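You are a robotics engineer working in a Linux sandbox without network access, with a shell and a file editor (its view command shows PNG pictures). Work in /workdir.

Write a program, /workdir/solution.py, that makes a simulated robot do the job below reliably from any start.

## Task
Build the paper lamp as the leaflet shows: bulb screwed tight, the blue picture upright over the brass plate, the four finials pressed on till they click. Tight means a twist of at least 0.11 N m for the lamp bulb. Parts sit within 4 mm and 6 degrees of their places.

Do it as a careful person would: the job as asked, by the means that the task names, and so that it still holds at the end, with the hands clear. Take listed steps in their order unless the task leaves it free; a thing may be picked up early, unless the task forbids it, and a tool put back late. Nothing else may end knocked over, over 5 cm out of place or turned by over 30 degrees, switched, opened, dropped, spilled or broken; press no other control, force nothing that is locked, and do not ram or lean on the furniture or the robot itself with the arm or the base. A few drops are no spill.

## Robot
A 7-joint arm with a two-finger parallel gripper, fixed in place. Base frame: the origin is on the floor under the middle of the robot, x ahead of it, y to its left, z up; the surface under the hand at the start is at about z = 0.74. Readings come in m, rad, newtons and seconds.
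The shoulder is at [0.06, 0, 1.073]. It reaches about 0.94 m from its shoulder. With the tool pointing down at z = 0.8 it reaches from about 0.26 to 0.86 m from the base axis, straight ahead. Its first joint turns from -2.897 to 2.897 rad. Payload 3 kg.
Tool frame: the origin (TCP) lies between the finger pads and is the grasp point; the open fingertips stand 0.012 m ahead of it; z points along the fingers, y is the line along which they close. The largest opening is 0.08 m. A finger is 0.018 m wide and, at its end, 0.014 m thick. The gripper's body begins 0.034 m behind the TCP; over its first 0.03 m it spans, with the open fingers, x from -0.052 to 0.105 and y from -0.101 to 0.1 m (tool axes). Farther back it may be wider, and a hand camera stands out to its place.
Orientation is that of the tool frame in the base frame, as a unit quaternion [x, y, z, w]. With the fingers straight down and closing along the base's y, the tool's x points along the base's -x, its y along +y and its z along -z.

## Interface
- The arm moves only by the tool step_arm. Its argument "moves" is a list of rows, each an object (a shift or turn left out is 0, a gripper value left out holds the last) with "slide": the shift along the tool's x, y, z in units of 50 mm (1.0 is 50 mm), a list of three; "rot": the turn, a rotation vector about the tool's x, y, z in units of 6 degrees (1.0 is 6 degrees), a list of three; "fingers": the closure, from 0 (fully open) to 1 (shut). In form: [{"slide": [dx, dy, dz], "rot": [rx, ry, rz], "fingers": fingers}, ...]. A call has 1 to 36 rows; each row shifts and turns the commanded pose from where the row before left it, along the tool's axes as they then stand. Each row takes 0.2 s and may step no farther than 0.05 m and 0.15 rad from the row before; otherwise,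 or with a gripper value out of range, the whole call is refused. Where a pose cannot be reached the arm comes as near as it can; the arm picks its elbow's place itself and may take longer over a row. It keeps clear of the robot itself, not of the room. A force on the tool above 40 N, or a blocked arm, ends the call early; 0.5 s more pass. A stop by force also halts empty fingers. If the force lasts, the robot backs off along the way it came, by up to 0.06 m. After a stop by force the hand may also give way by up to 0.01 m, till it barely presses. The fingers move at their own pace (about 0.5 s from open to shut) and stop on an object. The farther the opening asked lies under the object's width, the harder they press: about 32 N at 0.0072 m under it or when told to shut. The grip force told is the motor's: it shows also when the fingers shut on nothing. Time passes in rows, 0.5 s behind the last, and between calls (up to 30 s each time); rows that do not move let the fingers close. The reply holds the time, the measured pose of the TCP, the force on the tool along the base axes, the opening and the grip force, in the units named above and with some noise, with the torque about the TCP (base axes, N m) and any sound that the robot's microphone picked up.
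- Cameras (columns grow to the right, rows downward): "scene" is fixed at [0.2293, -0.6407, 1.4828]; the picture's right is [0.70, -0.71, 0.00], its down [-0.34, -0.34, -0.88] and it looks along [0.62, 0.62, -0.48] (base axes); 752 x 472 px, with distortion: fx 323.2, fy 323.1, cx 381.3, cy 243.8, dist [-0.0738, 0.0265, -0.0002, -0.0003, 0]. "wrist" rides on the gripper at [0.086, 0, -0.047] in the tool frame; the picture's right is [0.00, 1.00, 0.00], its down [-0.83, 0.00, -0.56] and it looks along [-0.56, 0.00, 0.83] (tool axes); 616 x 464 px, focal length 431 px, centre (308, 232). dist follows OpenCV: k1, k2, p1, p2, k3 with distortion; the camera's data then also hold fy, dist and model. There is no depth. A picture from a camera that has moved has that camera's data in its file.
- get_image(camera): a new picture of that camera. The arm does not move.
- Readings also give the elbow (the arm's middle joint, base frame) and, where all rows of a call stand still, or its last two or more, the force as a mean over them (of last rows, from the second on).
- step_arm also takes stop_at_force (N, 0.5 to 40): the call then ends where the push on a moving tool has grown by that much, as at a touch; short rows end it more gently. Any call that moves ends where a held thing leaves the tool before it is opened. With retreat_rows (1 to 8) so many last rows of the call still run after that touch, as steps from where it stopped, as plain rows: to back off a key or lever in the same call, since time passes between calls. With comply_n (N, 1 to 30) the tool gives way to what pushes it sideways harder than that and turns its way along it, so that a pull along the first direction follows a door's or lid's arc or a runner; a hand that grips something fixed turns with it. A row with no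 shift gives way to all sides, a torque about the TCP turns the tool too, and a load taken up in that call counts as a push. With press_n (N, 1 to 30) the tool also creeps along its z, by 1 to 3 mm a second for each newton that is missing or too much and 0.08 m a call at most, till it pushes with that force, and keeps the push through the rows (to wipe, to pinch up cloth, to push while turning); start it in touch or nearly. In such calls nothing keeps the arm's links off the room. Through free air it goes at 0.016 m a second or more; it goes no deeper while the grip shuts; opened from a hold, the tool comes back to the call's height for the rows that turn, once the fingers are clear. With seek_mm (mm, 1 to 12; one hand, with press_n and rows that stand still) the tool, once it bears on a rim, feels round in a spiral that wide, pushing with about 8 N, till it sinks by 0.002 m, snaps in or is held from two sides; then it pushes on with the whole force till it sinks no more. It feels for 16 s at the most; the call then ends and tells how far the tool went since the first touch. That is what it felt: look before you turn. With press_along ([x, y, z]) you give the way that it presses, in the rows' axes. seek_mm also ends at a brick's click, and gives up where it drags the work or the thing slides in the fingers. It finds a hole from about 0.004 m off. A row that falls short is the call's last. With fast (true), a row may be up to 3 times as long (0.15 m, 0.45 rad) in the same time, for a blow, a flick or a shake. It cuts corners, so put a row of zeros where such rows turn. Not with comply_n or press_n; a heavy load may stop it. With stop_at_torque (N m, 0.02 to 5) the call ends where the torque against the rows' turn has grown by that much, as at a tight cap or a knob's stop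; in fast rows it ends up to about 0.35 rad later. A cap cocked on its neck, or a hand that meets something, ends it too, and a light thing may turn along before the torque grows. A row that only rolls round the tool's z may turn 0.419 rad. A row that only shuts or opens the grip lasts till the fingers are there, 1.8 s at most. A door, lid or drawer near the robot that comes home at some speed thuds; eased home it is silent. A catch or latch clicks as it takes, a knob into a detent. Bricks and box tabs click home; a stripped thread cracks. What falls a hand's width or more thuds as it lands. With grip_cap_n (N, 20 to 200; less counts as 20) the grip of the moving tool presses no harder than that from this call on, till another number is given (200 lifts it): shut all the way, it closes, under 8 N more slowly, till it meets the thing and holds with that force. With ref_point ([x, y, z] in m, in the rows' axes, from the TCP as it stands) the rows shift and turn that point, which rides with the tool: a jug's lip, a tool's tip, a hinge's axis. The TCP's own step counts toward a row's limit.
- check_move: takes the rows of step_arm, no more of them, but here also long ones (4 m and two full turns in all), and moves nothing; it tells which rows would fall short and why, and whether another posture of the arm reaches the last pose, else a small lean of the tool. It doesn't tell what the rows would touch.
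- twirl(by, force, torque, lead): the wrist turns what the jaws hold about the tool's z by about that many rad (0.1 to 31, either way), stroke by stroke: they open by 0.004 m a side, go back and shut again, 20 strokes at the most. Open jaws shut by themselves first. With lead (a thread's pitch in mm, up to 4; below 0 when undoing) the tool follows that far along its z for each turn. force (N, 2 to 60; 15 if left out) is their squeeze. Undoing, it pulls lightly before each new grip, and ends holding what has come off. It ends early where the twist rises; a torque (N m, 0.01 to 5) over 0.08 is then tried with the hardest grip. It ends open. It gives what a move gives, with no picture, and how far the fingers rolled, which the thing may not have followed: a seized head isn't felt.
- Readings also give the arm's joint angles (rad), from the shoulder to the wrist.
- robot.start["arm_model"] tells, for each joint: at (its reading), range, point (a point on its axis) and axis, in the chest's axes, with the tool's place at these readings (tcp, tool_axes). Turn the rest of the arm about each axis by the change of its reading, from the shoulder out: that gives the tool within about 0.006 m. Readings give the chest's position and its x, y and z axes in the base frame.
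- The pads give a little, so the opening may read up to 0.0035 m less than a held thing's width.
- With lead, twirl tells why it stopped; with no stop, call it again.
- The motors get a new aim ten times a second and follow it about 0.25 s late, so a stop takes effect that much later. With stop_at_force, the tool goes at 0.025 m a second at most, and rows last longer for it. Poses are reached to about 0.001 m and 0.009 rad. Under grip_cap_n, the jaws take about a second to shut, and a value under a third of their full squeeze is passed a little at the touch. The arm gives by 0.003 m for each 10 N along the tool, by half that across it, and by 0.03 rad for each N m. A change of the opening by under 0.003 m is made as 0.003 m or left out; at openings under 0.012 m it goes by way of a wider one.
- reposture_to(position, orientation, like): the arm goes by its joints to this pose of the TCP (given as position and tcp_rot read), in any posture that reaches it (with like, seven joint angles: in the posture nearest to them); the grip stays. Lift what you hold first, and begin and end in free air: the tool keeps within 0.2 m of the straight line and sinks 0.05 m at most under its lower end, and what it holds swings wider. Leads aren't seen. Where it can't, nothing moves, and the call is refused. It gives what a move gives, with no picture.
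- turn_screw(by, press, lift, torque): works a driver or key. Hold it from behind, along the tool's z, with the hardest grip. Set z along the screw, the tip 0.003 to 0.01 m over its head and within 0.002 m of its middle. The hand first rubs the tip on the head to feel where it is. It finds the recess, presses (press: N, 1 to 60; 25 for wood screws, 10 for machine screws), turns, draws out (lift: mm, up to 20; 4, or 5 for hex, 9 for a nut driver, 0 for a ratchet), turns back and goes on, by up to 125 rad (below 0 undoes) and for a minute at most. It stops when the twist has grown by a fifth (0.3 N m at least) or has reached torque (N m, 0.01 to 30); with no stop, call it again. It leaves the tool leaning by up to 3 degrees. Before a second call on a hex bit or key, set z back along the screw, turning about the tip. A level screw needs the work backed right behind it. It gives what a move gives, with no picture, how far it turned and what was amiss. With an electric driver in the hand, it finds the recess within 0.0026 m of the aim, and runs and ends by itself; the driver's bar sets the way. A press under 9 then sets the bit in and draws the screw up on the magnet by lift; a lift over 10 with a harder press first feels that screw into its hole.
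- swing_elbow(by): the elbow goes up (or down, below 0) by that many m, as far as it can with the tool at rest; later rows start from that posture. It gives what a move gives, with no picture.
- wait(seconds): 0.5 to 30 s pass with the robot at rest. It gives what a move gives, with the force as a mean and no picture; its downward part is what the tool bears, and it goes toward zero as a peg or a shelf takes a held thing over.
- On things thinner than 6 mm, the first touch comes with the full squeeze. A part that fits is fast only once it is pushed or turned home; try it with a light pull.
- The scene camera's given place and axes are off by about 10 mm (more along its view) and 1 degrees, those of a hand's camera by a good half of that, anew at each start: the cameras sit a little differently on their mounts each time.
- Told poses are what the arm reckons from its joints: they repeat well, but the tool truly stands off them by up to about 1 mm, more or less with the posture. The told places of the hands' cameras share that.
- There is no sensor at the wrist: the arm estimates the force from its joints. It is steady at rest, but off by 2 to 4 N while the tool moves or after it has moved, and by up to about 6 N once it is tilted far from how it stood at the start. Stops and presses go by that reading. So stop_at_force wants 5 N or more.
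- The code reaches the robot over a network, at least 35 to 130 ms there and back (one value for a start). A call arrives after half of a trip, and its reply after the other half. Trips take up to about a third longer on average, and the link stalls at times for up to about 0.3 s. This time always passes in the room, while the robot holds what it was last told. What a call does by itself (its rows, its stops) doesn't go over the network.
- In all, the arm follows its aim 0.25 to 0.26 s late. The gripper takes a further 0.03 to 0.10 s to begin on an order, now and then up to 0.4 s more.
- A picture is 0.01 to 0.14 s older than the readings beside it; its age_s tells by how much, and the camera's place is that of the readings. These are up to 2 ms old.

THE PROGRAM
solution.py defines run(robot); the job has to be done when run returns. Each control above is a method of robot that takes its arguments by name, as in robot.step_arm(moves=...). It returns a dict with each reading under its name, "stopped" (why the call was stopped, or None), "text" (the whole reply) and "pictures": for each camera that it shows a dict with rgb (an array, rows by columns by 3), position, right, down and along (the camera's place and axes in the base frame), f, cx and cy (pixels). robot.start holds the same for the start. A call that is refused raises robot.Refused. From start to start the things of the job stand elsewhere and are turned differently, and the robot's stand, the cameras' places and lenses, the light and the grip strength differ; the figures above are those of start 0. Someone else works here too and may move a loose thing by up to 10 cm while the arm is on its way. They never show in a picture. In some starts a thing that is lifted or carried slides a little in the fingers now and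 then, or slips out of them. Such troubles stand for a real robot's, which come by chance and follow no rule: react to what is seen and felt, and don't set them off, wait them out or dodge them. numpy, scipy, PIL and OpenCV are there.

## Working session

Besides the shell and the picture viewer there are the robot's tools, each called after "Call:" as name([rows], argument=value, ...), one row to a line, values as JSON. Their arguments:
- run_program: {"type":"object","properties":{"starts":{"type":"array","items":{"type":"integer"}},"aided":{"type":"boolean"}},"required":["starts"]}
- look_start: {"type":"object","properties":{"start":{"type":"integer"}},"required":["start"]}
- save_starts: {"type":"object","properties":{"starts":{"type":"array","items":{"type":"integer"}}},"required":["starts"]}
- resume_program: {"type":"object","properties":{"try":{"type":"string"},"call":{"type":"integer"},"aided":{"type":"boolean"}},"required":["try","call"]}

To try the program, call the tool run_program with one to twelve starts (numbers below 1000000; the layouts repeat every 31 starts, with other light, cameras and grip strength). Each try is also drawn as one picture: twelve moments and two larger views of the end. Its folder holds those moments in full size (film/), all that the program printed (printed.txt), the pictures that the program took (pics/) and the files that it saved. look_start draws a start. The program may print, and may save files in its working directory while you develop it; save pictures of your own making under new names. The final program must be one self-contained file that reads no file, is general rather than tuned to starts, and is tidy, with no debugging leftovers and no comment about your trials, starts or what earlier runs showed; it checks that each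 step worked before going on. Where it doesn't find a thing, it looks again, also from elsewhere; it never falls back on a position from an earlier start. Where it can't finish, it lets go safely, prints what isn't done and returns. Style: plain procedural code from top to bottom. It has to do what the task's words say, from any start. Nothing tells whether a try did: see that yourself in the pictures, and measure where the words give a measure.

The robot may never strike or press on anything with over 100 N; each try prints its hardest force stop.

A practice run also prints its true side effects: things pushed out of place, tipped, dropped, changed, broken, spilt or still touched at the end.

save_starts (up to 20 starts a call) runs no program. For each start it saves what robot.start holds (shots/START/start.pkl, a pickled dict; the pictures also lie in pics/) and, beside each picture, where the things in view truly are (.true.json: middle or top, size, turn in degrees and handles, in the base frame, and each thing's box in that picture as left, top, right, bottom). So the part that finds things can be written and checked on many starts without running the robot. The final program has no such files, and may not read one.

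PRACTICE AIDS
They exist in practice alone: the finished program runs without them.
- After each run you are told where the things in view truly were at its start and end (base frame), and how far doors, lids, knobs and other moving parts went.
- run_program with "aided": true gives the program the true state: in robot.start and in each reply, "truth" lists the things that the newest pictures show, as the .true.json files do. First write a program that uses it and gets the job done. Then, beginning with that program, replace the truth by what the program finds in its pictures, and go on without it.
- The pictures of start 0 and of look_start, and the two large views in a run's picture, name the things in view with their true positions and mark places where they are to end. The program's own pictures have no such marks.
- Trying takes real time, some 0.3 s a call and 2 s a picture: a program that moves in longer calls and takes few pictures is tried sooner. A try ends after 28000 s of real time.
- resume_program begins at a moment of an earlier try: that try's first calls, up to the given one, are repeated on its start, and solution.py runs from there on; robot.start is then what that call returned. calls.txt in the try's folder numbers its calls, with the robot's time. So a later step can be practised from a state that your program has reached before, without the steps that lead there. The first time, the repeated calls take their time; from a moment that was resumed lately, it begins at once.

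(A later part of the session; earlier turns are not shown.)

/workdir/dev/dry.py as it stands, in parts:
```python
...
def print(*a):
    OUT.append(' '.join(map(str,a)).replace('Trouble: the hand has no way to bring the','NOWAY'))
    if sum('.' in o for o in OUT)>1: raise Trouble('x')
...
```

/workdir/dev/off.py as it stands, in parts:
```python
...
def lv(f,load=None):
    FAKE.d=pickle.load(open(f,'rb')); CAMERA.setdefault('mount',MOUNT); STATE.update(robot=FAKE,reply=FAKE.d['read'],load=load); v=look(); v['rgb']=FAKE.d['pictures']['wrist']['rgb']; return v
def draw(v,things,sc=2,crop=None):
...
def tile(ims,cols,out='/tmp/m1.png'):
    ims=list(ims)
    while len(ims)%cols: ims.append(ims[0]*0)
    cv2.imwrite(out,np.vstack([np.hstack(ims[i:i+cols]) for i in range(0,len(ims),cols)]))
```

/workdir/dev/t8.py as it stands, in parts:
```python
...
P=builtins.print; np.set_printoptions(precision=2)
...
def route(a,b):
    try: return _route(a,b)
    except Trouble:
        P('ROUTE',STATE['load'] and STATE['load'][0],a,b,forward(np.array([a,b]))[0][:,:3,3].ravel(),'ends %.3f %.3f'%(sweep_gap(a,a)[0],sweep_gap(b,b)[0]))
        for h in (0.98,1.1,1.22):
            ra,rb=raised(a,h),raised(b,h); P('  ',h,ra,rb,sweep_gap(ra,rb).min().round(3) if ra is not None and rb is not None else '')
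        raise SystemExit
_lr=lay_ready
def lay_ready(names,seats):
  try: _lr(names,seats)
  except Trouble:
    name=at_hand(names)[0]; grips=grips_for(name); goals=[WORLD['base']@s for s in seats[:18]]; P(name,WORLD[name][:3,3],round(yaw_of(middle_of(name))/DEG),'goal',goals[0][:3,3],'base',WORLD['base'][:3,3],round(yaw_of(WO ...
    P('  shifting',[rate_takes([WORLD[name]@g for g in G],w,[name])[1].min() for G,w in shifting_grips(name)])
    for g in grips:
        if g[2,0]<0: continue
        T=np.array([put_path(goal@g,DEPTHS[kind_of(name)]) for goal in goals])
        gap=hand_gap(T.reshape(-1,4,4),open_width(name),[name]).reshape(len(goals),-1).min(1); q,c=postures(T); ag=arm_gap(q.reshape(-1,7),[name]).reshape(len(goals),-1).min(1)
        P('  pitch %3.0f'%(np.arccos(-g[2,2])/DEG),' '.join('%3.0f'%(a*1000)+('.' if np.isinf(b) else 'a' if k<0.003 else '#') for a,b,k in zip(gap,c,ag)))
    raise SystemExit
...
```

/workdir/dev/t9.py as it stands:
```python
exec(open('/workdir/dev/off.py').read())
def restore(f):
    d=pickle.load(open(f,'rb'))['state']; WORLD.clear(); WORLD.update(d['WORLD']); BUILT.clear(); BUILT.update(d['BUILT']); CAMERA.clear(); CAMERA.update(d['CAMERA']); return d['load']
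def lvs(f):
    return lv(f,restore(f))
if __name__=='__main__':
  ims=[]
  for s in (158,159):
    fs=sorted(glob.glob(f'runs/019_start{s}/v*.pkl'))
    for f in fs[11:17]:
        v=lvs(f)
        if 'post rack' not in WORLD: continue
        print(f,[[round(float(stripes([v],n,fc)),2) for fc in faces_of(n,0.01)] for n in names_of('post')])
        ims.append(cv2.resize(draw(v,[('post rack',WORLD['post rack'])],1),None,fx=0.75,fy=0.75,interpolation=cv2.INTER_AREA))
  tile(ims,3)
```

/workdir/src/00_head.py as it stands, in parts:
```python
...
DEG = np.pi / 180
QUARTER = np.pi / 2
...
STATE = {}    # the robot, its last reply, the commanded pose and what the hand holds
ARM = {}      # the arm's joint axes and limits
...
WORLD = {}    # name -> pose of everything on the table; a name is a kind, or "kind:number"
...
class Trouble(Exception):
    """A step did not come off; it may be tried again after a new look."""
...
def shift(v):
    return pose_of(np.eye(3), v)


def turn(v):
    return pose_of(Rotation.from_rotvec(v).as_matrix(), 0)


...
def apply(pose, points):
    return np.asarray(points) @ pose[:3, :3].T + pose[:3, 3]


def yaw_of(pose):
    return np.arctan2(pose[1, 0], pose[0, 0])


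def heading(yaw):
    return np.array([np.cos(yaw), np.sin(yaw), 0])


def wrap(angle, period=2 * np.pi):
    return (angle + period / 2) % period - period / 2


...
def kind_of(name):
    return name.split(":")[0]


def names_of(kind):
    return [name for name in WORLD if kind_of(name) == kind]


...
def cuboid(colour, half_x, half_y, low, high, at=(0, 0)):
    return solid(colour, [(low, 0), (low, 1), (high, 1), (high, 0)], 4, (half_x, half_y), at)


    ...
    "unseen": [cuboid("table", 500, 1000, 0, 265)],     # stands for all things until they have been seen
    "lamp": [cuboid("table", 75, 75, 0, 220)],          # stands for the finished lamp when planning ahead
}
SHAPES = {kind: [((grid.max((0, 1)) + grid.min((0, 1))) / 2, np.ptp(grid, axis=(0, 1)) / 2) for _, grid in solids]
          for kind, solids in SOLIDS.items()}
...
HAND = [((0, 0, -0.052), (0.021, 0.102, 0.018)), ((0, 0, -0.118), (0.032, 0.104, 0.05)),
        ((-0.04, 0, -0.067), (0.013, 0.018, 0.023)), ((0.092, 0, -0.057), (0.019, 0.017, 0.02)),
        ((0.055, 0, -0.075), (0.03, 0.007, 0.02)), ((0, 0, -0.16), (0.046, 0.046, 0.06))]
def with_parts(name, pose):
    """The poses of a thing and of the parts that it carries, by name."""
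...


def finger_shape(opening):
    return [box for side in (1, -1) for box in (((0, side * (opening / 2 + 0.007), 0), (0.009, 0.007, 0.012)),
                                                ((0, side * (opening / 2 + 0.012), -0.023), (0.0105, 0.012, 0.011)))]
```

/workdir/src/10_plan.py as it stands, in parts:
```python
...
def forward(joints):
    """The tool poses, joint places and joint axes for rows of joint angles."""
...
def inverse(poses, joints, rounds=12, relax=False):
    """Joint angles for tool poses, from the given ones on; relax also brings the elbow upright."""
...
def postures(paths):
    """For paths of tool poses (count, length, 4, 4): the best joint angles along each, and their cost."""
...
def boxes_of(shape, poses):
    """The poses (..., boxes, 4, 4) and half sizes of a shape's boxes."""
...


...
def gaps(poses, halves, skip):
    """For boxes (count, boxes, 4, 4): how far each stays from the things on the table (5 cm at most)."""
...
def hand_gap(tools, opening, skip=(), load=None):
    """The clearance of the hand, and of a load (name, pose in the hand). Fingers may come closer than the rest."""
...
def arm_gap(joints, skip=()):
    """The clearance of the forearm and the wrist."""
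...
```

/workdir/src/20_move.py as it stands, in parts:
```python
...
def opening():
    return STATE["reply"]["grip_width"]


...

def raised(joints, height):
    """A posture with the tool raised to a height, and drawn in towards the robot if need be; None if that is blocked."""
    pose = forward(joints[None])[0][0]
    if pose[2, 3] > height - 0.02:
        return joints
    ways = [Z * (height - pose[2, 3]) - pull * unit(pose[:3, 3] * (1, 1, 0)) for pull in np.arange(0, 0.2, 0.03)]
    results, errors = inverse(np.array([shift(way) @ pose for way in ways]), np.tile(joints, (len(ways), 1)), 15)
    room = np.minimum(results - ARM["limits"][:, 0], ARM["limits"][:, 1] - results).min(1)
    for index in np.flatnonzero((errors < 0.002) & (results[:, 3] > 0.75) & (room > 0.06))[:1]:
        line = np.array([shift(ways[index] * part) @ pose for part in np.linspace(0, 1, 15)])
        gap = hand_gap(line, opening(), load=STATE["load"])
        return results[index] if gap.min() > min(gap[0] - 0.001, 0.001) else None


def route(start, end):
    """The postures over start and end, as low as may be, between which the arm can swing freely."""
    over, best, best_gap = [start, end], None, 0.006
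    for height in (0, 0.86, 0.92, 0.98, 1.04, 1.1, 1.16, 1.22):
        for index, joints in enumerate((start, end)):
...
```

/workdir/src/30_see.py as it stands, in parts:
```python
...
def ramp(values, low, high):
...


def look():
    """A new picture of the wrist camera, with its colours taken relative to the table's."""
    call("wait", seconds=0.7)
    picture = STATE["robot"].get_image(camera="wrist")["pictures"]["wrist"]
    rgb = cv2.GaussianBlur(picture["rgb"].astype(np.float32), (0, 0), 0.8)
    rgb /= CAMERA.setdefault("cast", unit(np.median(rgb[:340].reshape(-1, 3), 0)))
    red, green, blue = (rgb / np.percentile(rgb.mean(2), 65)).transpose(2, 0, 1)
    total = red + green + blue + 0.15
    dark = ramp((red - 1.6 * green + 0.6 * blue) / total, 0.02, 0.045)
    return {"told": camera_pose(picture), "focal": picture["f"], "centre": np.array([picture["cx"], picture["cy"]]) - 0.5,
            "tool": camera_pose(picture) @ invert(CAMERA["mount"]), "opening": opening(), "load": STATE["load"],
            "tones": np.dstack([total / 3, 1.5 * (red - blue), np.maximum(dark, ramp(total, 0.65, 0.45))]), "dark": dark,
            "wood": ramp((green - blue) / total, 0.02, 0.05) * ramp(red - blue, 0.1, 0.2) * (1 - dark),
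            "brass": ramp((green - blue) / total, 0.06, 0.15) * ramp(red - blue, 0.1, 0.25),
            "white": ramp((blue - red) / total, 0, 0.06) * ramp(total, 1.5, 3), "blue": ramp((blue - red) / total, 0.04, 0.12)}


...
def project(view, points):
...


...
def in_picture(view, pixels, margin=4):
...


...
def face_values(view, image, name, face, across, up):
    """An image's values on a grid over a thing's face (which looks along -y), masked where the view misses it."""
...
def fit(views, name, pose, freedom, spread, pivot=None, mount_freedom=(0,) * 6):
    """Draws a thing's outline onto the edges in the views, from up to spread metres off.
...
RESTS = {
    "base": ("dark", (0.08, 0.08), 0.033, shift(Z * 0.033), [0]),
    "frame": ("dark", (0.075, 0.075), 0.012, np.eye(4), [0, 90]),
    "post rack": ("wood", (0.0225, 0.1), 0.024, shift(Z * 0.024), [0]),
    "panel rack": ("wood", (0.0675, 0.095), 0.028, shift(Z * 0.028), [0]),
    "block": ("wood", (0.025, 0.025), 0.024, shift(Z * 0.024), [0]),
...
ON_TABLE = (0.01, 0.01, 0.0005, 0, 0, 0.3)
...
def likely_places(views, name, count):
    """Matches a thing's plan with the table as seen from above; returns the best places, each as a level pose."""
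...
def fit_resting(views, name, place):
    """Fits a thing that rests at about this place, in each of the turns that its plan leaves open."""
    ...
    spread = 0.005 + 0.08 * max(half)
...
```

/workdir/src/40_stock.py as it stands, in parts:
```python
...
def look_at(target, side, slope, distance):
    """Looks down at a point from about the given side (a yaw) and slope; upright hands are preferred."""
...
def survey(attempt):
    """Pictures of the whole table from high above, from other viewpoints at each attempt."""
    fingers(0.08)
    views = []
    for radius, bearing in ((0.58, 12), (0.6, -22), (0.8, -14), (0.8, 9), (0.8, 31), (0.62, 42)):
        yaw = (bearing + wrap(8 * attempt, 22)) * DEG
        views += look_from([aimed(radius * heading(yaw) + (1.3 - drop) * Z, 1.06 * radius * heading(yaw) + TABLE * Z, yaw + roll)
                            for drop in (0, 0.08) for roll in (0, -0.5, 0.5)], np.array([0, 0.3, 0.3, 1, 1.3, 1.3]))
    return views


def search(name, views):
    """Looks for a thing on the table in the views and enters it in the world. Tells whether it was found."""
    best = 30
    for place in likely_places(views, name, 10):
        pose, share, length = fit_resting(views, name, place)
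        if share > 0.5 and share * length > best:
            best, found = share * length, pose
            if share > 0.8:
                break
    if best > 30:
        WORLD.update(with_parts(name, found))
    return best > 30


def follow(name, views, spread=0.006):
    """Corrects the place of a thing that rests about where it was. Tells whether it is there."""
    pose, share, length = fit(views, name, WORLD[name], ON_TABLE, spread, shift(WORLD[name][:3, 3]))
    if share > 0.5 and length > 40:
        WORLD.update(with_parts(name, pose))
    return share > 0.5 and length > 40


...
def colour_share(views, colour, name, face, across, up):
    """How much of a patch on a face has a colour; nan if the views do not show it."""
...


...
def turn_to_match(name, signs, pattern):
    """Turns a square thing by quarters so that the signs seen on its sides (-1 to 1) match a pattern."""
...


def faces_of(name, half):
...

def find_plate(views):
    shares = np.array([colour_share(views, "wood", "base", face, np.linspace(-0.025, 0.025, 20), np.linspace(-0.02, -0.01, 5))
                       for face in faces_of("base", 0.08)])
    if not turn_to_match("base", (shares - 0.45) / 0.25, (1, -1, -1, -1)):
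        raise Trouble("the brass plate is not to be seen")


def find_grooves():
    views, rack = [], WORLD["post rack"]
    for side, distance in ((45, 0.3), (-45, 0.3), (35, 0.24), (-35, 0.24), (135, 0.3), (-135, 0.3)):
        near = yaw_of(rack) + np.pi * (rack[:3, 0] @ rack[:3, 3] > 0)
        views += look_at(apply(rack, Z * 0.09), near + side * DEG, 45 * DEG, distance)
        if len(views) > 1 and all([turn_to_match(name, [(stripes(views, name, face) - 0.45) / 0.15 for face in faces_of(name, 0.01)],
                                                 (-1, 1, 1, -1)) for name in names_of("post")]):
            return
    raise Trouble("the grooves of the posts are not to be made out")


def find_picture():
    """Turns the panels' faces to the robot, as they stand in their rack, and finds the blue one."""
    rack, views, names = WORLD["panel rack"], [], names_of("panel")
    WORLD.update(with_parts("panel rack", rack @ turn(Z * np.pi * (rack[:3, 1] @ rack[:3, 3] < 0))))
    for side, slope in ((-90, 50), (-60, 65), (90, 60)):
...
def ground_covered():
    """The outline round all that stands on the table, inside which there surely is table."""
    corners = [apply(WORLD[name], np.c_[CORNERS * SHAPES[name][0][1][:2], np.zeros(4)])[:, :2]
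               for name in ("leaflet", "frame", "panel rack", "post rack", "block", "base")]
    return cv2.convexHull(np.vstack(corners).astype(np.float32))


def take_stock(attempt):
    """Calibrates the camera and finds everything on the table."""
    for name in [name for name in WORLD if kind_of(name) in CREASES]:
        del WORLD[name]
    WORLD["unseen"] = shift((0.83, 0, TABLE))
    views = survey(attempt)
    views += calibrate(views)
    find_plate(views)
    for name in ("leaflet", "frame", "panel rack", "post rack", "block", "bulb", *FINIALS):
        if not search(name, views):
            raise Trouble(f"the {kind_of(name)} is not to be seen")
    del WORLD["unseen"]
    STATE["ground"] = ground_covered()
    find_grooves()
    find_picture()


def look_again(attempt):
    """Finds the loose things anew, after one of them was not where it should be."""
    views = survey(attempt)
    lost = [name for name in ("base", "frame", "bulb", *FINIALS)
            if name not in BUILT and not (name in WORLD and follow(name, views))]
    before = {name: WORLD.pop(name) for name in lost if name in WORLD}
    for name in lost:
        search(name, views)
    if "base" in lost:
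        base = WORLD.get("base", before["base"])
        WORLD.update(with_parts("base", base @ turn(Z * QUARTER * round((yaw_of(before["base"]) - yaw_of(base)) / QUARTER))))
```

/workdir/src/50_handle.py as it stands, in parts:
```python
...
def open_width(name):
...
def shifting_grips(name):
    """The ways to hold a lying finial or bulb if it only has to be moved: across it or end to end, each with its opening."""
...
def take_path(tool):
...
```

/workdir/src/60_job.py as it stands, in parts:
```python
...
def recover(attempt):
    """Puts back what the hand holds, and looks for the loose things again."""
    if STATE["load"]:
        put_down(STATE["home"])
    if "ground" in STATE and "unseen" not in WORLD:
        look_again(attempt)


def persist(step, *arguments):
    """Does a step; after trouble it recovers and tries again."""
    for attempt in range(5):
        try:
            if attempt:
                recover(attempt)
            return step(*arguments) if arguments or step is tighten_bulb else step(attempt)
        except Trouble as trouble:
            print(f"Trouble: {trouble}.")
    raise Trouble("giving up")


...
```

View /tmp/m2.png

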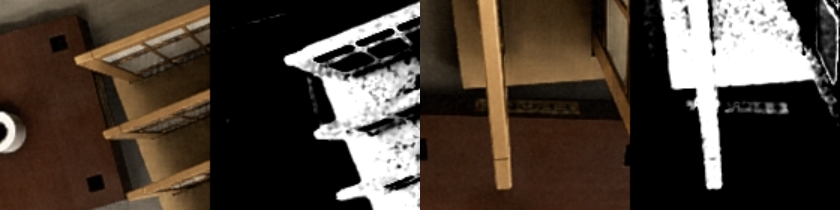

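```bash
cd /workdir; cat > dev/t10.py <<'E'
__name__='x'
exec(open('/workdir/dev/t9.py').read())
np.set_printoptions(precision=2)
for d in sorted(glob.glob('runs/019_start*')):
    fs=sorted(glob.glob(d+'/v*.pkl')); restore(fs[-1])
    if 'base' not in WORLD: continue
    V=[lv(f) for f in fs[:11]]
    for v in V: v['t2']=v['tones'][...,2].copy()
    print(d[-3:],*[np.array([colour_share(V,c,'base',face,xs, np.linspace(-0.02, -0.01, 5)) for face in faces_of('base',0.08)]) for c in('wood','dark','t2') for xs in (np.linspace(-0.025, 0.025, 20),np.r_[-0.07:-0.04:10j,0.04:0.07:10j])[:1+(c!='wood')]])
E
python3 dev/t10.py
```

```text
157 [0.99 0.   0.   0.  ] [0.   1.   0.99 1.  ] [0.98 1.   1.   1.  ] [0. 1. 1. 1.] [0.98 1.   1.   1.  ]
158 [1.   0.07  nan 0.  ] [0.   0.82  nan 1.  ] [0.98 0.68  nan 0.99] [0.   0.91  nan 1.  ] [0.98 0.74  nan 0.99]
159 [ 1.  0. nan  0.] [ 0.  1. nan  1.] [1.   1.    nan 0.99] [ 0.  1. nan  1.] [1.   1.    nan 0.99]
160 [1. 0. 0. 0.] [0. 1. 1. 1.] [0.98 1.   1.   1.  ] [0. 1. 1. 1.] [0.98 1.   1.   1.  ]
161 [1. 0. 0. 0.] [0.   0.96 1.   1.  ] [1.   0.79 1.   1.  ] [0. 1. 1. 1.] [1.   0.79 1.   1.  ]
162 [0.96 0.09 0.   0.  ] [0.04 0.48 0.99 1.  ] [1.   0.68 1.   1.  ] [0.04 0.88 1.   1.  ] [1.   0.96 1.   1.  ]
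163 [0.81 0.   0.   0.  ] [0.19 0.93 1.   1.  ] [1.   0.89 1.   0.97] [0.19 0.93 1.   1.  ] [1.   0.89 1.   0.97]
164 [0.89 0.   0.   0.  ] [0.11 1.   1.   0.94] [1. 1. 1. 1.] [0.11 1.   1.   1.  ] [1. 1. 1. 1.]
165 [1. 0. 0. 0.] [0.   0.99 1.   1.  ] [1.   1.   0.99 1.  ] [0. 1. 1. 1.] [1.   1.   0.99 1.  ]
166 [0.19 0.   0.   0.  ] [0.2  1.   1.   0.98] [0.93 0.96 0.98 0.98] [0.26 1.   1.   0.98] [1.   1.   0.98 0.98]
```

```bash
cd /workdir; for d in runs/019_start*; do s=${d##*start}; [ -f $d/stock.pk ] && cp $d/stock.pk dev/stock/$((s%31)).pk; done; cat > dev/ed.py <<'E'
def sub(f,a,b):
    f='/workdir/'+f; s=open(f).read(); assert s.count(a)==1,(f,s.count(a),a); open(f,'w').write(s.replace(a,b))
def redef(f,name,new):
    import re
    f='/workdir/'+f; s=open(f).read(); m=re.search(r'^def %s\(.*?(?=\n\n\n|\Z)'%name,s,re.S|re.M); assert m,name
    open(f,'w').write(s[:m.start()]+new.strip('\n')+('\n' if m.end()==len(s) else '')+s[m.end():] if new else s[:m.start()]+s[m.end()+3:])
E
python3 - <<'E'
import sys; sys.path.insert(0,'/workdir/dev')
from ed import *
sub('src/30_see.py','''    return {"told": camera_pose''','''    sombre = np.maximum(dark, ramp(total, 0.65, 0.45))
    return {"told": camera_pose''')
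sub('src/30_see.py','''np.maximum(dark, ramp(total, 0.65, 0.45))]), "dark": dark,''','''sombre]), "dark": dark, "sombre": sombre,''')
redef('src/40_stock.py','search','''
def search(name, views):
    """Looks for a thing on the table in the views and enters it in the world. Tells whether it was found."""
    best, places = 30, likely_places(views, name, 10)
    places[1:1] = [place @ shift(way * 0.3 * max(RESTS[kind_of(name)][1])) for place in places[:1] for way in (X, -X, Y, -Y)]
    for place in places:
        pose, share, length = fit_resting(views, name, place)
        if share > 0.45 and share * length > best:
            best, found = share * length, pose
            if share > 0.8:
                break
    if best > 30:
        WORLD.update(with_parts(name, found))
    return best > 30
''')
redef('src/40_stock.py','find_plate','''
def find_plate(views):
    for side in range(4):
        shares = np.array([colour_share(views, "sombre", "base", face, np.linspace(-0.025, 0.025, 20), np.linspace(-0.02, -0.01, 5))
                           for face in faces_of("base", 0.08)])
        if turn_to_match("base", (0.6 - shares) / 0.2, (1, -1, -1, -1)):
            return
        views = views + look_at(WORLD["base"][:3, 3], yaw_of(WORLD["base"]) + (side - 1.3) * QUARTER, 45 * DEG, 0.3)
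    raise Trouble("the brass plate is not to be seen")
''')
redef('src/40_stock.py','stripes','''
def stripes(view, name, face):
    """How strongly a post's face is striped lengthwise, from -1 to 1; 0 if the view does not show it."""
    rows = np.ma.compress_rows(face_values(view, view["tones"][..., 0].copy(), name, face,
                                           np.linspace(-0.0055, 0.0055, 12), np.linspace(0.04, 0.15, 50)))
    return np.clip((np.ptp(rows.mean(0)) / rows.mean() - 0.4) / 0.2, -1, 1) if len(rows) > 15 else 0
''')
redef('src/40_stock.py','find_grooves','''
def find_grooves():
    """Turns each post so that its two grooved faces are where they are seen."""
    views, rack, names = [], WORLD["post rack"], names_of("post")
    near, signs = yaw_of(rack) + np.pi * (rack[:3, 0] @ rack[:3, 3] > 0), np.zeros((4, 4))
    for side, distance in ((45, 0.3), (-45, 0.3), (35, 0.24), (-35, 0.24), (135, 0.3), (-135, 0.3)):
        for view in look_at(apply(rack, Z * 0.09), near + side * DEG, 45 * DEG, distance):
            if follow("post rack", [view]):
                views.append(view)
                signs += [[stripes(view, name, face) for face in faces_of(name, 0.01)] for name in names]
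        if len(views) > 1 and follow("post rack", views) and all([turn_to_match(name, sign, (-1, 1, 1, -1))
                                                                  for name, sign in zip(names, signs)]):
            return
    raise Trouble("the grooves of the posts are not to be made out")
''')
sub('src/40_stock.py','''    find_plate(views)
    for name in ("leaflet",''','''    for name in ("leaflet",''')
sub('src/40_stock.py','''    find_grooves()
''','''    find_plate(views)
    find_grooves()
''')
E
cat > dev/t10.py <<'E'
__name__='x'
exec(open('/workdir/dev/t9.py').read())
np.set_printoptions(precision=2)
for d in sorted(glob.glob('runs/019_start*')):
    fs=sorted(glob.glob(d+'/v*.pkl')); out=[]
    for f in fs[11:17]:
        v=lvs(f)
        if 'post rack' not in WORLD or 'unseen' in WORLD: continue
        if not follow('post rack',[v]): out.append('lost'); continue
        r=WORLD['post rack']; 
        if r[0,0]<0: WORLD.update(with_parts('post rack',r@turn(Z*np.pi)))
        out.append(str((r[:2,3]*1000).round(1))+' '+'|'.join(''.join('+' if (s:=stripes(v,n,fc))>0.9 else '-' if s<-0.9 else '.' if s==0 else 'p' if s>0 else 'm' for fc in faces_of(n,0.01)) for n in names_of('post')))
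    print(d[-3:],*out[:3],sep='  ')
E
python3 dev/t10.py; python3 dev/t8.py 2 10 11 15 2>&1 | cut -c1-250
```

```text
157
158  [750.  441.4] +..+|-..+|+..-|-..-  [750.  440.7] ..-+|..++|...-|...-  [750.  440.8] ...p|m..+|+..-|-..-
159  [752.1 439.8] +..+|-..+|+..-|-..-  [751.9 439.3] ..-+|..++|...-|...-  [752.  439.4] ...p|-..+|+..-|-..-
160  [749.8 340.8] +..+|-..+|+..-|-..-  [749.6 340.9] ..-+|..++|..--|..+-  lost
161  [749.5 341.6] +..+|-..+|+..-|-..-  [749.3 340.8] ..-+|..++|..--|..+-  lost
162  [700.7 441.2] +..+|-..+|+..-|-..-  [700.8 439.9] ..-+|..++|..--|..+-  lost
163  [650.7 440.4] +..+|-..+|+..-|-..-  [651.1 439.9] ..-+|..++|..--|..+-  lost
164  [750.1 340.7] +..+|-..+|+..-|-..-  [749.7 340.8] ..-+|..++|..--|..+-  lost
165  [700.9 388.9] +..+|-..+|+..-|-..-  [700.7 387.9] ..-+|..++|..--|..+-  [701.  388.3] ...p|m..+|+..-|-..-
166
== 2
ROUTE finial:0 [-0.26  0.6   0.03  1.96  0.38  0.68  0.99] [-0.53  0.37  0.04  2.37  1.6   1.82  0.41] [ 0.64 -0.11  0.8   0.55 -0.01  0.99] ends 0.006 0.017
   0.98 None [-0.53  0.37  0.04  2.37  1.6   1.82  0.41] 
   1.1 None [-0.53  0.09  0.05  2.44  1.67  1.82  0.64] 
   1.22 None [-0.54 -0.16  0.06  2.42  1.75  1.79  0.91] 
== 10
bulb [0.83 0.34 0.75] -76 goal [0.66 0.16 0.78] base [0.66 0.16 0.77] 14 leaf [0.83 0.13 0.74] prack [ 0.64 -0.17]
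  shifting [np.float64(inf), np.float64(inf)]
  pitch  85   8.   8#   8#  -8a -11a   8a -30. -69. -77. -77. -52. -55. -51. -55a -18#   8#   8#   8#
  pitch  75  17.  17#  17#  -8a -10a  15a -10. -46. -54. -54. -29. -55. -60. -55a -18#  17#  17#  17#
  pitch  65  28.  28#  28#   2a   1a  15#  13# -16. -24. -24.  -8. -55. -54. -57a -18#  19#  28#  28#
  pitch  55  39.  38#  38#  38#  39#  39#  38#  19.  12.  12.  -8. -44. -43a -42a -18#  19#  38#  38#
  pitch  45  48#  45#  45#  45#  46#  46#  45#  45#  45.  28.  -8. -13a -18a  -8a -16#  19#  42#  45#
  pitch  35  50#  50#  50#  50#  50#  50#  50#  50#  47#  28#   1#  13#  16a  11#   2#  19#  42#  50#
  pitch  25  50#  50#  50#  50#  50#  50#  50#  50#  47#  28#  22#  39#  43#  41#  31#  19#  42#  47#
== 11
11 ok 21s bae/0 ->32 bub/0 fi3/15 fi0/0 fi1/0 fi2/0
== 15
ROUTE finial:3 [0.29 0.32 0.01 2.54 1.09 0.2  1.32] [-0.23  0.65  0.09  1.6   1.18  1.55 -2.27] [0.5  0.1  0.8  0.71 0.09 0.99] ends 0.014 0.020
   0.98 None [-0.23  0.65  0.09  1.6   1.18  1.55 -2.27] 
   1.1 None [-0.24  0.51  0.09  1.57  1.19  1.62 -2.11] 
   1.22 None [-0.26  0.42  0.1   1.44  1.21  1.71 -1.9 ] 
```

```bash
cd /workdir; grep "search bulb" runs/019_start*/log.txt | cut -c10-150; cat > dev/t10.py <<'E'
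__name__='x'
exec(open('/workdir/dev/t9.py').read())
fs=sorted(glob.glob('runs/019_start165/v*.pkl')); print(len(fs)); restore(fs[-1]); V=[lv(f) for f in fs[17:28]]
b=WORLD.pop('bulb'); ims=[]
for p in likely_places(V,'bulb',10): 
    r=fit_resting(V,'bulb',p); print(p[:2,3],np.round(r[1:],2),r[0][:2,3])
for t in (apply(b,Z*0.04),np.array([0.497,-0.193,0.755])):
    vs=[v for v in V if in_picture(v,project(v,t))][:4]
    for v in vs+[vs[0]]*(4-len(vs)): ims.append(draw(v,[('bulb',b)],2,(t,120)))
tile(ims,4,'/tmp/m2.png')
E
python3 dev/t10.py
```

```text
start157/log.txt: 148.2 search bulb True [(0.87, 1343), (0.7, 1085), (0.62, 958)] [705.13 -52.57 746.51]
start158/log.txt:  49.3 search bulb True [(0.89, 839), (0.89, 838), (0.8, 767)] [514.11  78.56 746.58]
start158/log.txt: 156.0 search bulb True [(0.91, 759), (0.91, 759), (0.81, 688)] [514.22  78.74 746.72]
start158/log.txt: 260.2 search bulb True [(0.89, 832), (0.89, 830), (0.68, 648)] [513.97  78.9  746.82]
start158/log.txt: 367.6 search bulb True [(0.88, 818), (0.88, 816), (0.65, 623)] [514.16  78.71 746.71]
start158/log.txt: 475.7 search bulb True [(0.89, 733), (0.89, 733), (0.79, 661)] [514.09  78.67 746.72]
start159/log.txt:  55.1 search bulb True [(0.7, 29), (0.67, 558), (0.67, 41)] [524.42  73.6  746.53]
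start159/log.txt: 179.0 search bulb True [(0.7, 654), (0.57, 373), (0.55, 504)] [523.98  73.88 746.3 ]
start159/log.txt: 295.9 search bulb True [(0.67, 588), (0.61, 358), (0.59, 351)] [523.77  73.38 746.33]
start159/log.txt: 417.5 search bulb True [(0.68, 584), (0.57, 331), (0.56, 334)] [523.99  73.85 746.4 ]
start159/log.txt: 537.1 search bulb True [(0.7, 659), (0.57, 368), (0.55, 510)] [523.86  73.77 746.5 ]
start160/log.txt:  46.4 search bulb True [(0.86, 1185), (0.62, 825), (0.6, 851)] [773.89 -18.51 746.38]
start161/log.txt:  50.4 search bulb True [(0.7, 214), (0.7, 201), (0.69, 199)] [ 891.69 -111.03  746.8 ]
start162/log.txt:  50.1 search bulb True [(0.86, 892), (0.62, 614), (0.6, 578)] [446.4  100.19 746.36]
start163/log.txt:  50.0 search bulb True [(0.75, 763), (0.64, 480), (0.62, 475)] [428.47  76.47 746.99]
start164/log.txt:  49.4 search bulb True [(0.8, 349), (0.55, 252), (0.53, 203)] [ 512.03 -181.69  746.57]
start165/log.txt:  50.4 search bulb True [(0.87, 23), (0.79, 20), (0.78, 171)] [842.62 271.76 746.77]
start165/log.txt: 128.2 search bulb True [(0.72, 210), (0.58, 163), (0.54, 125)] [ 527.36 -186.8   746.82]
start165/log.txt: 180.3 search bulb True [(0.87, 19), (0.79, 94), (0.78, 21)] [834.1  338.44 746.74]
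start166/log.txt: 145.4 search bulb True [(0.89, 1114), (0.89, 1110), (0.81, 1004)] [666.64 195.23 746.6 ]
37
[1.126 0.25 ] [ 0.39 78.9 ] [1.1536 0.207 ]
[ 0.486 -0.192] [  0.73 424.01] [ 0.5275 -0.1868]
[ 0.412 -0.168] [ 0.16 52.61] [ 0.3963 -0.133 ]
[ 1.104 -0.352] [  0.51 108.99] [ 1.0906 -0.3131]
[ 1.1   -0.394] [ 0.45 89.09] [ 1.0914 -0.3616]
[ 1.102 -0.378] [ 0.44 88.8 ] [ 1.0904 -0.3478]
[ 0.412 -0.188] [ 0.14 63.91] [ 0.4614 -0.1951]
[ 0.412 -0.488] [ 0.26 63.71] [ 0.3929 -0.4474]
[0.412 0.208] [ 0.2  57.71] [0.3944 0.1658]
[ 0.412 -0.422] [ 0.2  57.91] [ 0.395  -0.3882]
```

View /tmp/m2.png

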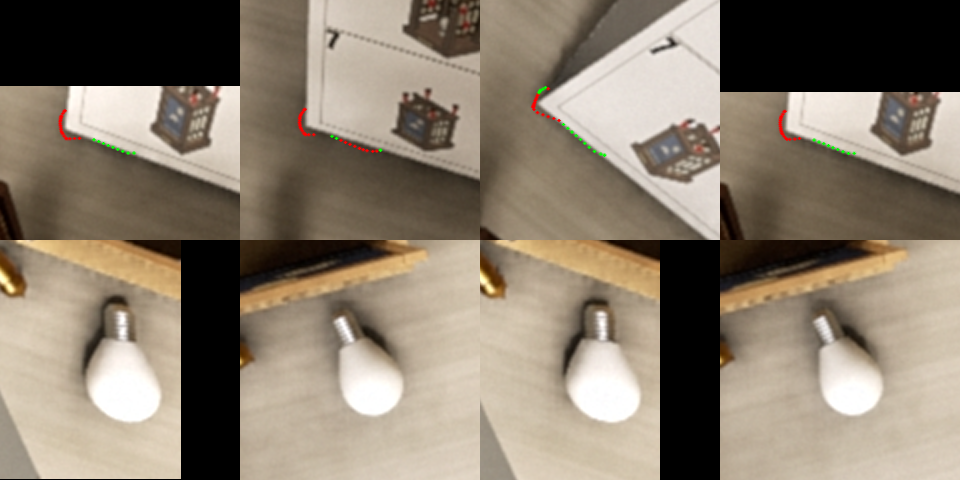

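```bash
cd /workdir; rm dev/stock/10.pk dev/stock/6.pk; python3 - <<'E'
import sys; sys.path.insert(0,'/workdir/dev')
from ed import *
sub('src/40_stock.py','((0.58, 12), (0.6, -22), (0.8, -14), (0.8, 9), (0.8, 31), (0.62, 42))','((0.52, 16), (0.54, -20), (0.78, -26), (0.8, -6), (0.8, 13), (0.8, 33), (0.62, 47))')
sub('src/40_stock.py','wrap(8 * attempt, 22)','wrap(7 * attempt, 18)')
redef('src/40_stock.py','search','''
def search(name, views):
    """Looks for a thing on the table in the views, and more closely where they leave doubt. Tells whether it was found."""
    forget(name)
    finds, places = [], likely_places(views, name, 10)
    places[1:1] = [place @ shift(way * 0.3 * max(RESTS[kind_of(name)][1])) for place in places[:1] for way in (X, -X, Y, -Y)]
    for place in places:
        pose, share, length = fit_resting(views, name, place)
        if share > 0.45 and length > 50 and gaps(*boxes_of(SHAPES[kind_of(name)], pose[None]), ("table", "unseen")).min() > -0.008:
            finds.append((share * length, pose))
            if share > 0.75 and length > 400:
                break
    for evidence, pose in sorted(finds, key=lambda find: -find[0])[:3]:
        WORLD.update(with_parts(name, pose))
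        if evidence > 250 or follow(name, look_at(pose[:3, 3], np.pi, 78 * DEG, 0.33)):
            return True
        forget(name)
    return False
''')
sub('src/40_stock.py','''    pose, share, length = fit(views, name, WORLD[name], ON_TABLE''','''    if not views:
        return False
    pose, share, length = fit(views, name, WORLD[name], ON_TABLE''')
sub('src/00_head.py','''def finger_shape(''','''def forget(name):
    for part in with_parts(name, np.eye(4)):
        WORLD.pop(part, None)


def finger_shape(''')
sub('src/40_stock.py','''    del WORLD["unseen"]
''','''        if name == "post rack":
            del WORLD["unseen"]
''')
sub('src/40_stock.py','''    before = {name: WORLD.pop(name) for name in lost if name in WORLD}
''','''    before = {name: WORLD.pop(name) for name in lost if name in WORLD}
''')
sub('src/60_job.py','''    if "ground" in STATE and "unseen" not in WORLD:''','''    if "picture" in STATE:''')
redef('src/20_move.py','raised','''
def raised(joints, height):
    """A posture with the tool raised to a height, and drawn aside if need be; None if there is no free way up."""
    pose = forward(joints[None])[0][0]
    if pose[2, 3] > height - 0.02:
        return joints
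    asides = np.array([np.zeros(3)] + [size * heading(yaw) for size in (0.03, 0.07, 0.12, 0.18) for yaw in np.arange(8) * 45 * DEG])
    lines = np.array([[shift((aside + Z * (height - pose[2, 3])) * part) @ pose for part in np.linspace(0, 1, 16)] for aside in asides])
    results, errors = inverse(lines[:, -1], np.tile(joints, (len(lines), 1)), 15)
    room = np.minimum(results - ARM["limits"][:, 0], ARM["limits"][:, 1] - results).min(1)
    usable = np.flatnonzero((errors < 0.002) & (results[:, 3] > 0.75) & (room > 0.06))
    if not len(usable):
        return None
    gap = hand_gap(lines[usable].reshape(-1, 4, 4), opening(), load=STATE["load"]).reshape(len(usable), -1)
    free = gap.min(1) > np.minimum(gap[:, 0] - 0.001, 0.002)
    cost = np.linalg.norm(asides[usable], axis=1) + 10 * np.maximum(np.minimum(gap[:, 0], 0.012) - gap.min(1), 0)
    return results[usable[np.where(free, cost, np.inf).argmin()]] if free.any() else None
''')
E
export OMP_NUM_THREADS=1 OPENBLAS_NUM_THREADS=1;  (python3 dev/t8.py 2 8 4 27 > /tmp/a.txt 2>&1 &  python3 dev/t8.py 10 15 0 > /tmp/b.txt 2>&1; wait); cut -c1-250 /tmp/a.txt /tmp/b.txt
```

```text
== 2
2 ok 24s fi1E/0 ->360 bub/0 fi3/15 fi1/0 fi0/15 fi2E/0 ->30 fi2/0
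== 8
finial:2 [0.72 0.36 0.75] -171 goal [0.59 0.14 0.95] base [0.54 0.21 0.77] 77 leaf [0.81 0.3  0.74] prack [ 0.59 -0.12]
  shifting [np.float64(inf), np.float64(inf)]
  pitch 105  11#  15#  13#  15.  -6. -19. -48. -94. -94a -94a -94a -94a -94# -94. -48# -19#
  pitch  90  13#  20#  18#  20.   8.  -8. -27. -46. -47a -47a -55a -60a -47# -76. -28#  -8#
  pitch  75  18#  18#  18#  18#  18.  -4. -23. -25. -44# -79a -44a -68a -39# -78. -26#  -3#
  pitch  60  16#  18#  18#  18#  18.  -4. -10. -29# -30# -56# -84a -84# -65# -84. -58#  -5#
  pitch  45  12#  18#  18#  18#  18#  -4#   1# -18# -18# -20# -29# -22#  -9# -27# -27#  -6#
== 4
4 ok 36s fi0/20 ->232 bub/30 po2/30 po3/30 fi3/0 park fi3/0 fi0/15 fi1/0 fi2/20 ->209 fi2/45
== 27
27 ok 48s fi1/0 ->182 fi3/0 ->70 bae/0 ->112 bub/0 po3/30 fi3/0 park fi3/0 fi0/0 fi1/0 fi2/20 ->153 fi2/0
== 10
10 ok 27s bub/40 fi1/0 fi0/0 fi2/15 fi3E/0 ->67 fi3/0
== 15
finial:0 [ 0.59 -0.02  0.75] -157 goal [0.59 0.09 0.95] base [0.65 0.15 0.77] 4 leaf [0.83 0.15 0.74] prack [ 0.64 -0.12]
  shifting [np.float64(inf), np.float64(inf)]
  pitch 105  11.  15#  13#  15#  11# -19# -49. -94. -94. -94. -94. -94a -94# -94# -49# -19#  11#  15#
  pitch  90  13.  19#  18#  19#  13#  -8# -29# -47. -48. -48. -59. -60a -30# -78# -19#  -8#  13#  19#
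  pitch  75  18.  18#  18#  18#  18#  -3# -24# -26. -44. -79. -44. -69a -40# -78# -26#  -2#  18#  18#
  pitch  60  16.  17#  17#  17#  17#  -3# -10# -29. -30. -56. -84# -84# -64# -84# -59#  -5#  17#  17#
  pitch  45  12#  17#  17#  17#  17#  -3#   1# -18# -18# -19# -29# -21#  -9# -27# -27#  -6#  17#  17#
== 0
bulb [ 0.46 -0.25  0.75] 0 goal [ 0.6  -0.01  0.78] base [ 0.6  -0.01  0.77] 91 leaf [0.82 0.   0.74] prack [ 0.64 -0.27]
  shifting [np.float64(0.5167356210909498), np.float64(inf)]
  pitch  85 -43a -38a -18. -20. -35. -35. -17.  -7. -43a -14#   8#   8#   8#   8.   8.   8#  -9# -31a
  pitch  75 -43a -37a -18a   3. -12. -12.   6.  -6a -43a -12#  17#  17#  17#  17.  17.  17#  -9# -31a
  pitch  65 -27a -24a -18a  19.  18.  18.  28.   3a -32a  -4#  28#  28#  28#  28.  28.  28#  -9# -20a
  pitch  55   9a   9a  17#  28#  39#  39#  29#  15#  -3a  15#  38#  38#  38#  39.  39#  38#  11#  10#
  pitch  45  45#  40#  36#  45#  46#  46#  45#  42#  42#  42#  45#  45#  45#  46.  46#  45#  35#  41#
  pitch  35  50#  50#  50#  50#  50#  50#  50#  50#  50#  50#  50#  50#  50#  50#  50#  50#  50#  50#
  pitch  25  50#  50#  50#  50#  50#  50#  50#  50#  50#  50#  50#  50#  50#  50#  50#  50#  50#  50#
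```

```bash
cd /workdir; python3 - <<'E'
s=open('dev/t8.py').read()
i=s.index("    P('  shifting'"); j=s.index("    raise SystemExit\nfor")
s=s[:i]+'''    for G,w in shifting_grips(name)+[(grips,open_width(name))]:
        T=np.array([take_path(WORLD[name]@g) for g in G])
        gap=gaps(*boxes_of(finger_shape(w)+HAND,T.reshape(-1,4,4)),[name]).reshape(len(G),4,-1).min(1); q,c=postures(T); ag=arm_gap(q.reshape(-1,7),[name]).reshape(len(G),-1).min(1)
        P('  ',' '.join('%.0f/%.0f'%(a[:4].min()*1000,a[4:].min()*1000)+('.' if np.isinf(b) else 'a' if k<0.003 else '#') for a,b,k in zip(gap,c,ag)))
'''+s[j:]
open('dev/t8.py','w').write(s)
E
export OMP_NUM_THREADS=1 OPENBLAS_NUM_THREADS=1;  (python3 dev/t8.py 8 12 21 > /tmp/a.txt 2>&1 &  python3 dev/t8.py 15 16 17 6 > /tmp/b.txt 2>&1; wait); cut -c1-350 /tmp/a.txt /tmp/b.txt
```

```text
== 8
finial:2 [0.72 0.36 0.75] -171 goal [0.59 0.14 0.95] base [0.54 0.21 0.77] 77 leaf [0.81 0.3  0.74] prack [ 0.59 -0.12]
   2/18a 2/-4. 2/-24a 2/-26. 2/-52a 2/24a 0/8. -0/-15a -2/-26. -5/-76a 2/10a 2/-4. 2/-3a 2/-26. 2/-7a 2/24a 2/-24a 2/31. 2/-52a 2/-11. 2/10a 2/-3a 2/31. 2/-26a 2/-11. 2/11a -0/-15a 0/17. -5/-76a -2/-6.
   -14/24a -14/-9. -14/-25a -15/-26. -15/-19a -14/24a -14/-25a -14/16a -15/-26a -15/-3.
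   -3/-58a 2/-46a 2/-5a 2/17a 2/1. 2/29. 2/24a 2/-5a 2/-46a -3/-58a
== 12
finial:1 [ 0.59 -0.09  0.75] -10 goal [ 0.54 -0.02  0.95] base [0.57 0.06 0.77] 24 leaf [0.77 0.05 0.74] prack [ 0.59 -0.22]
   2/-24a 2/-58a 2/3a 2/-57. 2/2# 2/-27a 2/-32# 2/-20a 2/-26a 2/-11a 2/-10a 2/-58a 2/-2a 2/-74a 2/2# 2/-24a 2/3a 2/-58a 2/-26# 2/-57. 2/-1a 2/-10a 2/-58a 2/-26# 2/-74a 2/-27a 2/-20a 2/-32# 2/-26a 2/-26a
   2/8a 2/-15a 2/-58a 2/-29# 2/-85a 2/-7a 2/-58. 2/9a 2/-85. 2/-11#
   2/-2a 2/8a 2/-4a 2/-25a 2/-52a 2/-52a 2/-25a 2/-4a 2/-7a 2/-35a
== 21
bulb [ 0.94 -0.15  0.75] -123 goal [ 0.73 -0.01  0.78] base [ 0.73 -0.01  0.77] -102 leaf [0.98 0.05 0.74] prack [ 0.74 -0.22]
   7/2. 5/-7. 5/-33. 4/-30. 4/-64. 7/-6. 5/-10. 5/-14. 4/-24. 4/-15. 7/-11. 5/-28. 5/-14. 4/-37. 4/-70. 7/2. 5/-33. 5/17. 4/-64. 4/-30. 7/-2. 5/-29. 5/14. 4/-70. 4/-37. 7/-6. 5/-14. 5/-10. 4/-24. 4/-22.
   7/8. 5/-20. 5/-9. 4/-56. 4/-39. 7/8. 5/-9. 5/-20. 4/-39. 4/-56.
   5/-64. 4/-64. 4/-49. 5/-33. 6/-18. 7/2. 6/3. 6/14. 7/2. 6/-18. 5/-33. 4/-49. 4/-64. 5/-64.
== 15
finial:0 [ 0.59 -0.02  0.75] -157 goal [0.59 0.09 0.95] base [0.65 0.15 0.77] 4 leaf [0.83 0.15 0.74] prack [ 0.64 -0.12]
   -8/11. -10/-30# -10/13# -10/-42a -10/2# -4/18. -6/-23. -6/12# -8/-72. -9/-6# -7/-2# -8/-1# -8/3# -9/-26# -9/-2. -8/11# -10/13# -10/-30# -10/-26# -10/-42a -7/-2# -8/-11# -8/-1# -9/-26. -9/-2# -4/20# -6/10# -6/-23a -9/-26# -8/-72a
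   -1/20# -3/-28a -4/12# -5/-53. -9/-11# -1/20# -4/-15# -3/-28a -9/-29# -5/-53a
   -12/-2# -11/8# -9/15. -7/9. -9/-24# -9/-24# -7/9# -9/15# -11/-7# -12/-35#
== 16
finial:0 [0.71 0.24 0.75] -164 goal [0.5  0.19 0.95] base [0.56 0.12 0.77] -2 leaf [0.82 0.1  0.74] prack [ 0.64 -0.17]
   2/19a 2/7a 2/-40a 2/-26. 2/-72a 2/19a 2/13a 2/-46. 2/-26. 2/-76a 2/10a 2/7a 2/-50a 2/-26. 2/-51a 2/-1a 2/-40a 2/1a 2/-72a 2/-0. 2/10a 2/-50a 2/22a 2/-51a 2/-0. 2/-20a 2/-46a 2/-13a 2/-76a 2/6.
   2/-23a 2/-9. 2/-32a 2/-26. 2/-27a 2/-23a 2/-32a 2/8a 2/-27a 2/-7a
   -8/-91a 2/-56a 2/-28a 2/19a 2/12a 2/-1a 2/-1a 2/-28a 2/-56a -8/-91.
== 17
bulb [ 0.92 -0.14  0.75] -151 goal [0.71 0.17 0.78] base [0.71 0.17 0.77] 102 leaf [0.88 0.15 0.74] prack [ 0.69 -0.12]
   7/26. 5/16. 5/-14. 4/-44. 4/-58a 7/4. 5/-11. 5/-19. 4/-55. 4/-19. 7/11. 5/-6. 5/6a 4/-24. 4/-48a 7/26. 5/-14a 5/20. 4/-58a 4/-44. 7/-0. 5/-19a 5/-6. 4/-48a 4/-8. 7/9. 5/-19. 5/22. 4/-24. 4/-55.
   7/17. 5/-18. 5/34. 4/-40a 4/19. 7/17. 5/16. 5/-18. 4/-24. 4/-40a
   5/-58a 4/-58a 4/-39. 5/-14. 6/10. 7/26. 6/34. 6/29. 7/26. 6/10. 5/-14a 4/-39a 4/-58a 5/-58a
== 6
bulb [ 0.73 -0.29  0.75] -138 goal [ 0.72 -0.03  0.78] base [ 0.72 -0.03  0.77] -81 leaf [0.87 0.05 0.74] prack [ 0.69 -0.22]
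   0/-25a -2/-48. -2/-15a -18/-79. -3/-13a 7/-14a -8/-49a 5/-19a -8/-84. 4/-7# -5/-35. -10/-51. -6/-33a -10/-63. -7/-33a 0/-21a -2/-15a -2/-48a -3/-24a -18/-79. -5/-35a -6/-33a -10/-51a -7/-33# -10/-63. 7/-14a 5/7a -8/-49a 4/-24# -8/-84a
   -15/-33a -17/-61a -17/-20. -19/-83a -19/-6. -15/-33a -17/-19. -17/-61a -19/-24. -19/-83a
   -4/-13# -3/-13a -3/-15a -2/-15a -1/-18a 0/-25a -1/-47. -1/-47a 0/-21a -1/-15a -2/-15a -3/-15a -3/-24a -4/-42#
```

```bash
cd /workdir; python3 - <<'E'
import sys; sys.path.insert(0,'/workdir/dev')
from ed import *
sub('src/00_head.py','"lamp": [cuboid("table", 75, 75, 0, 220)], ','"lamp": [cuboid("table", 78, 78, 0, 252)], ')
sub('src/60_job.py','for attempt in range(5):','for attempt in range(4):')
E
cat src/*.py dev/log.py > solution.py
```

```text
(no output)
```

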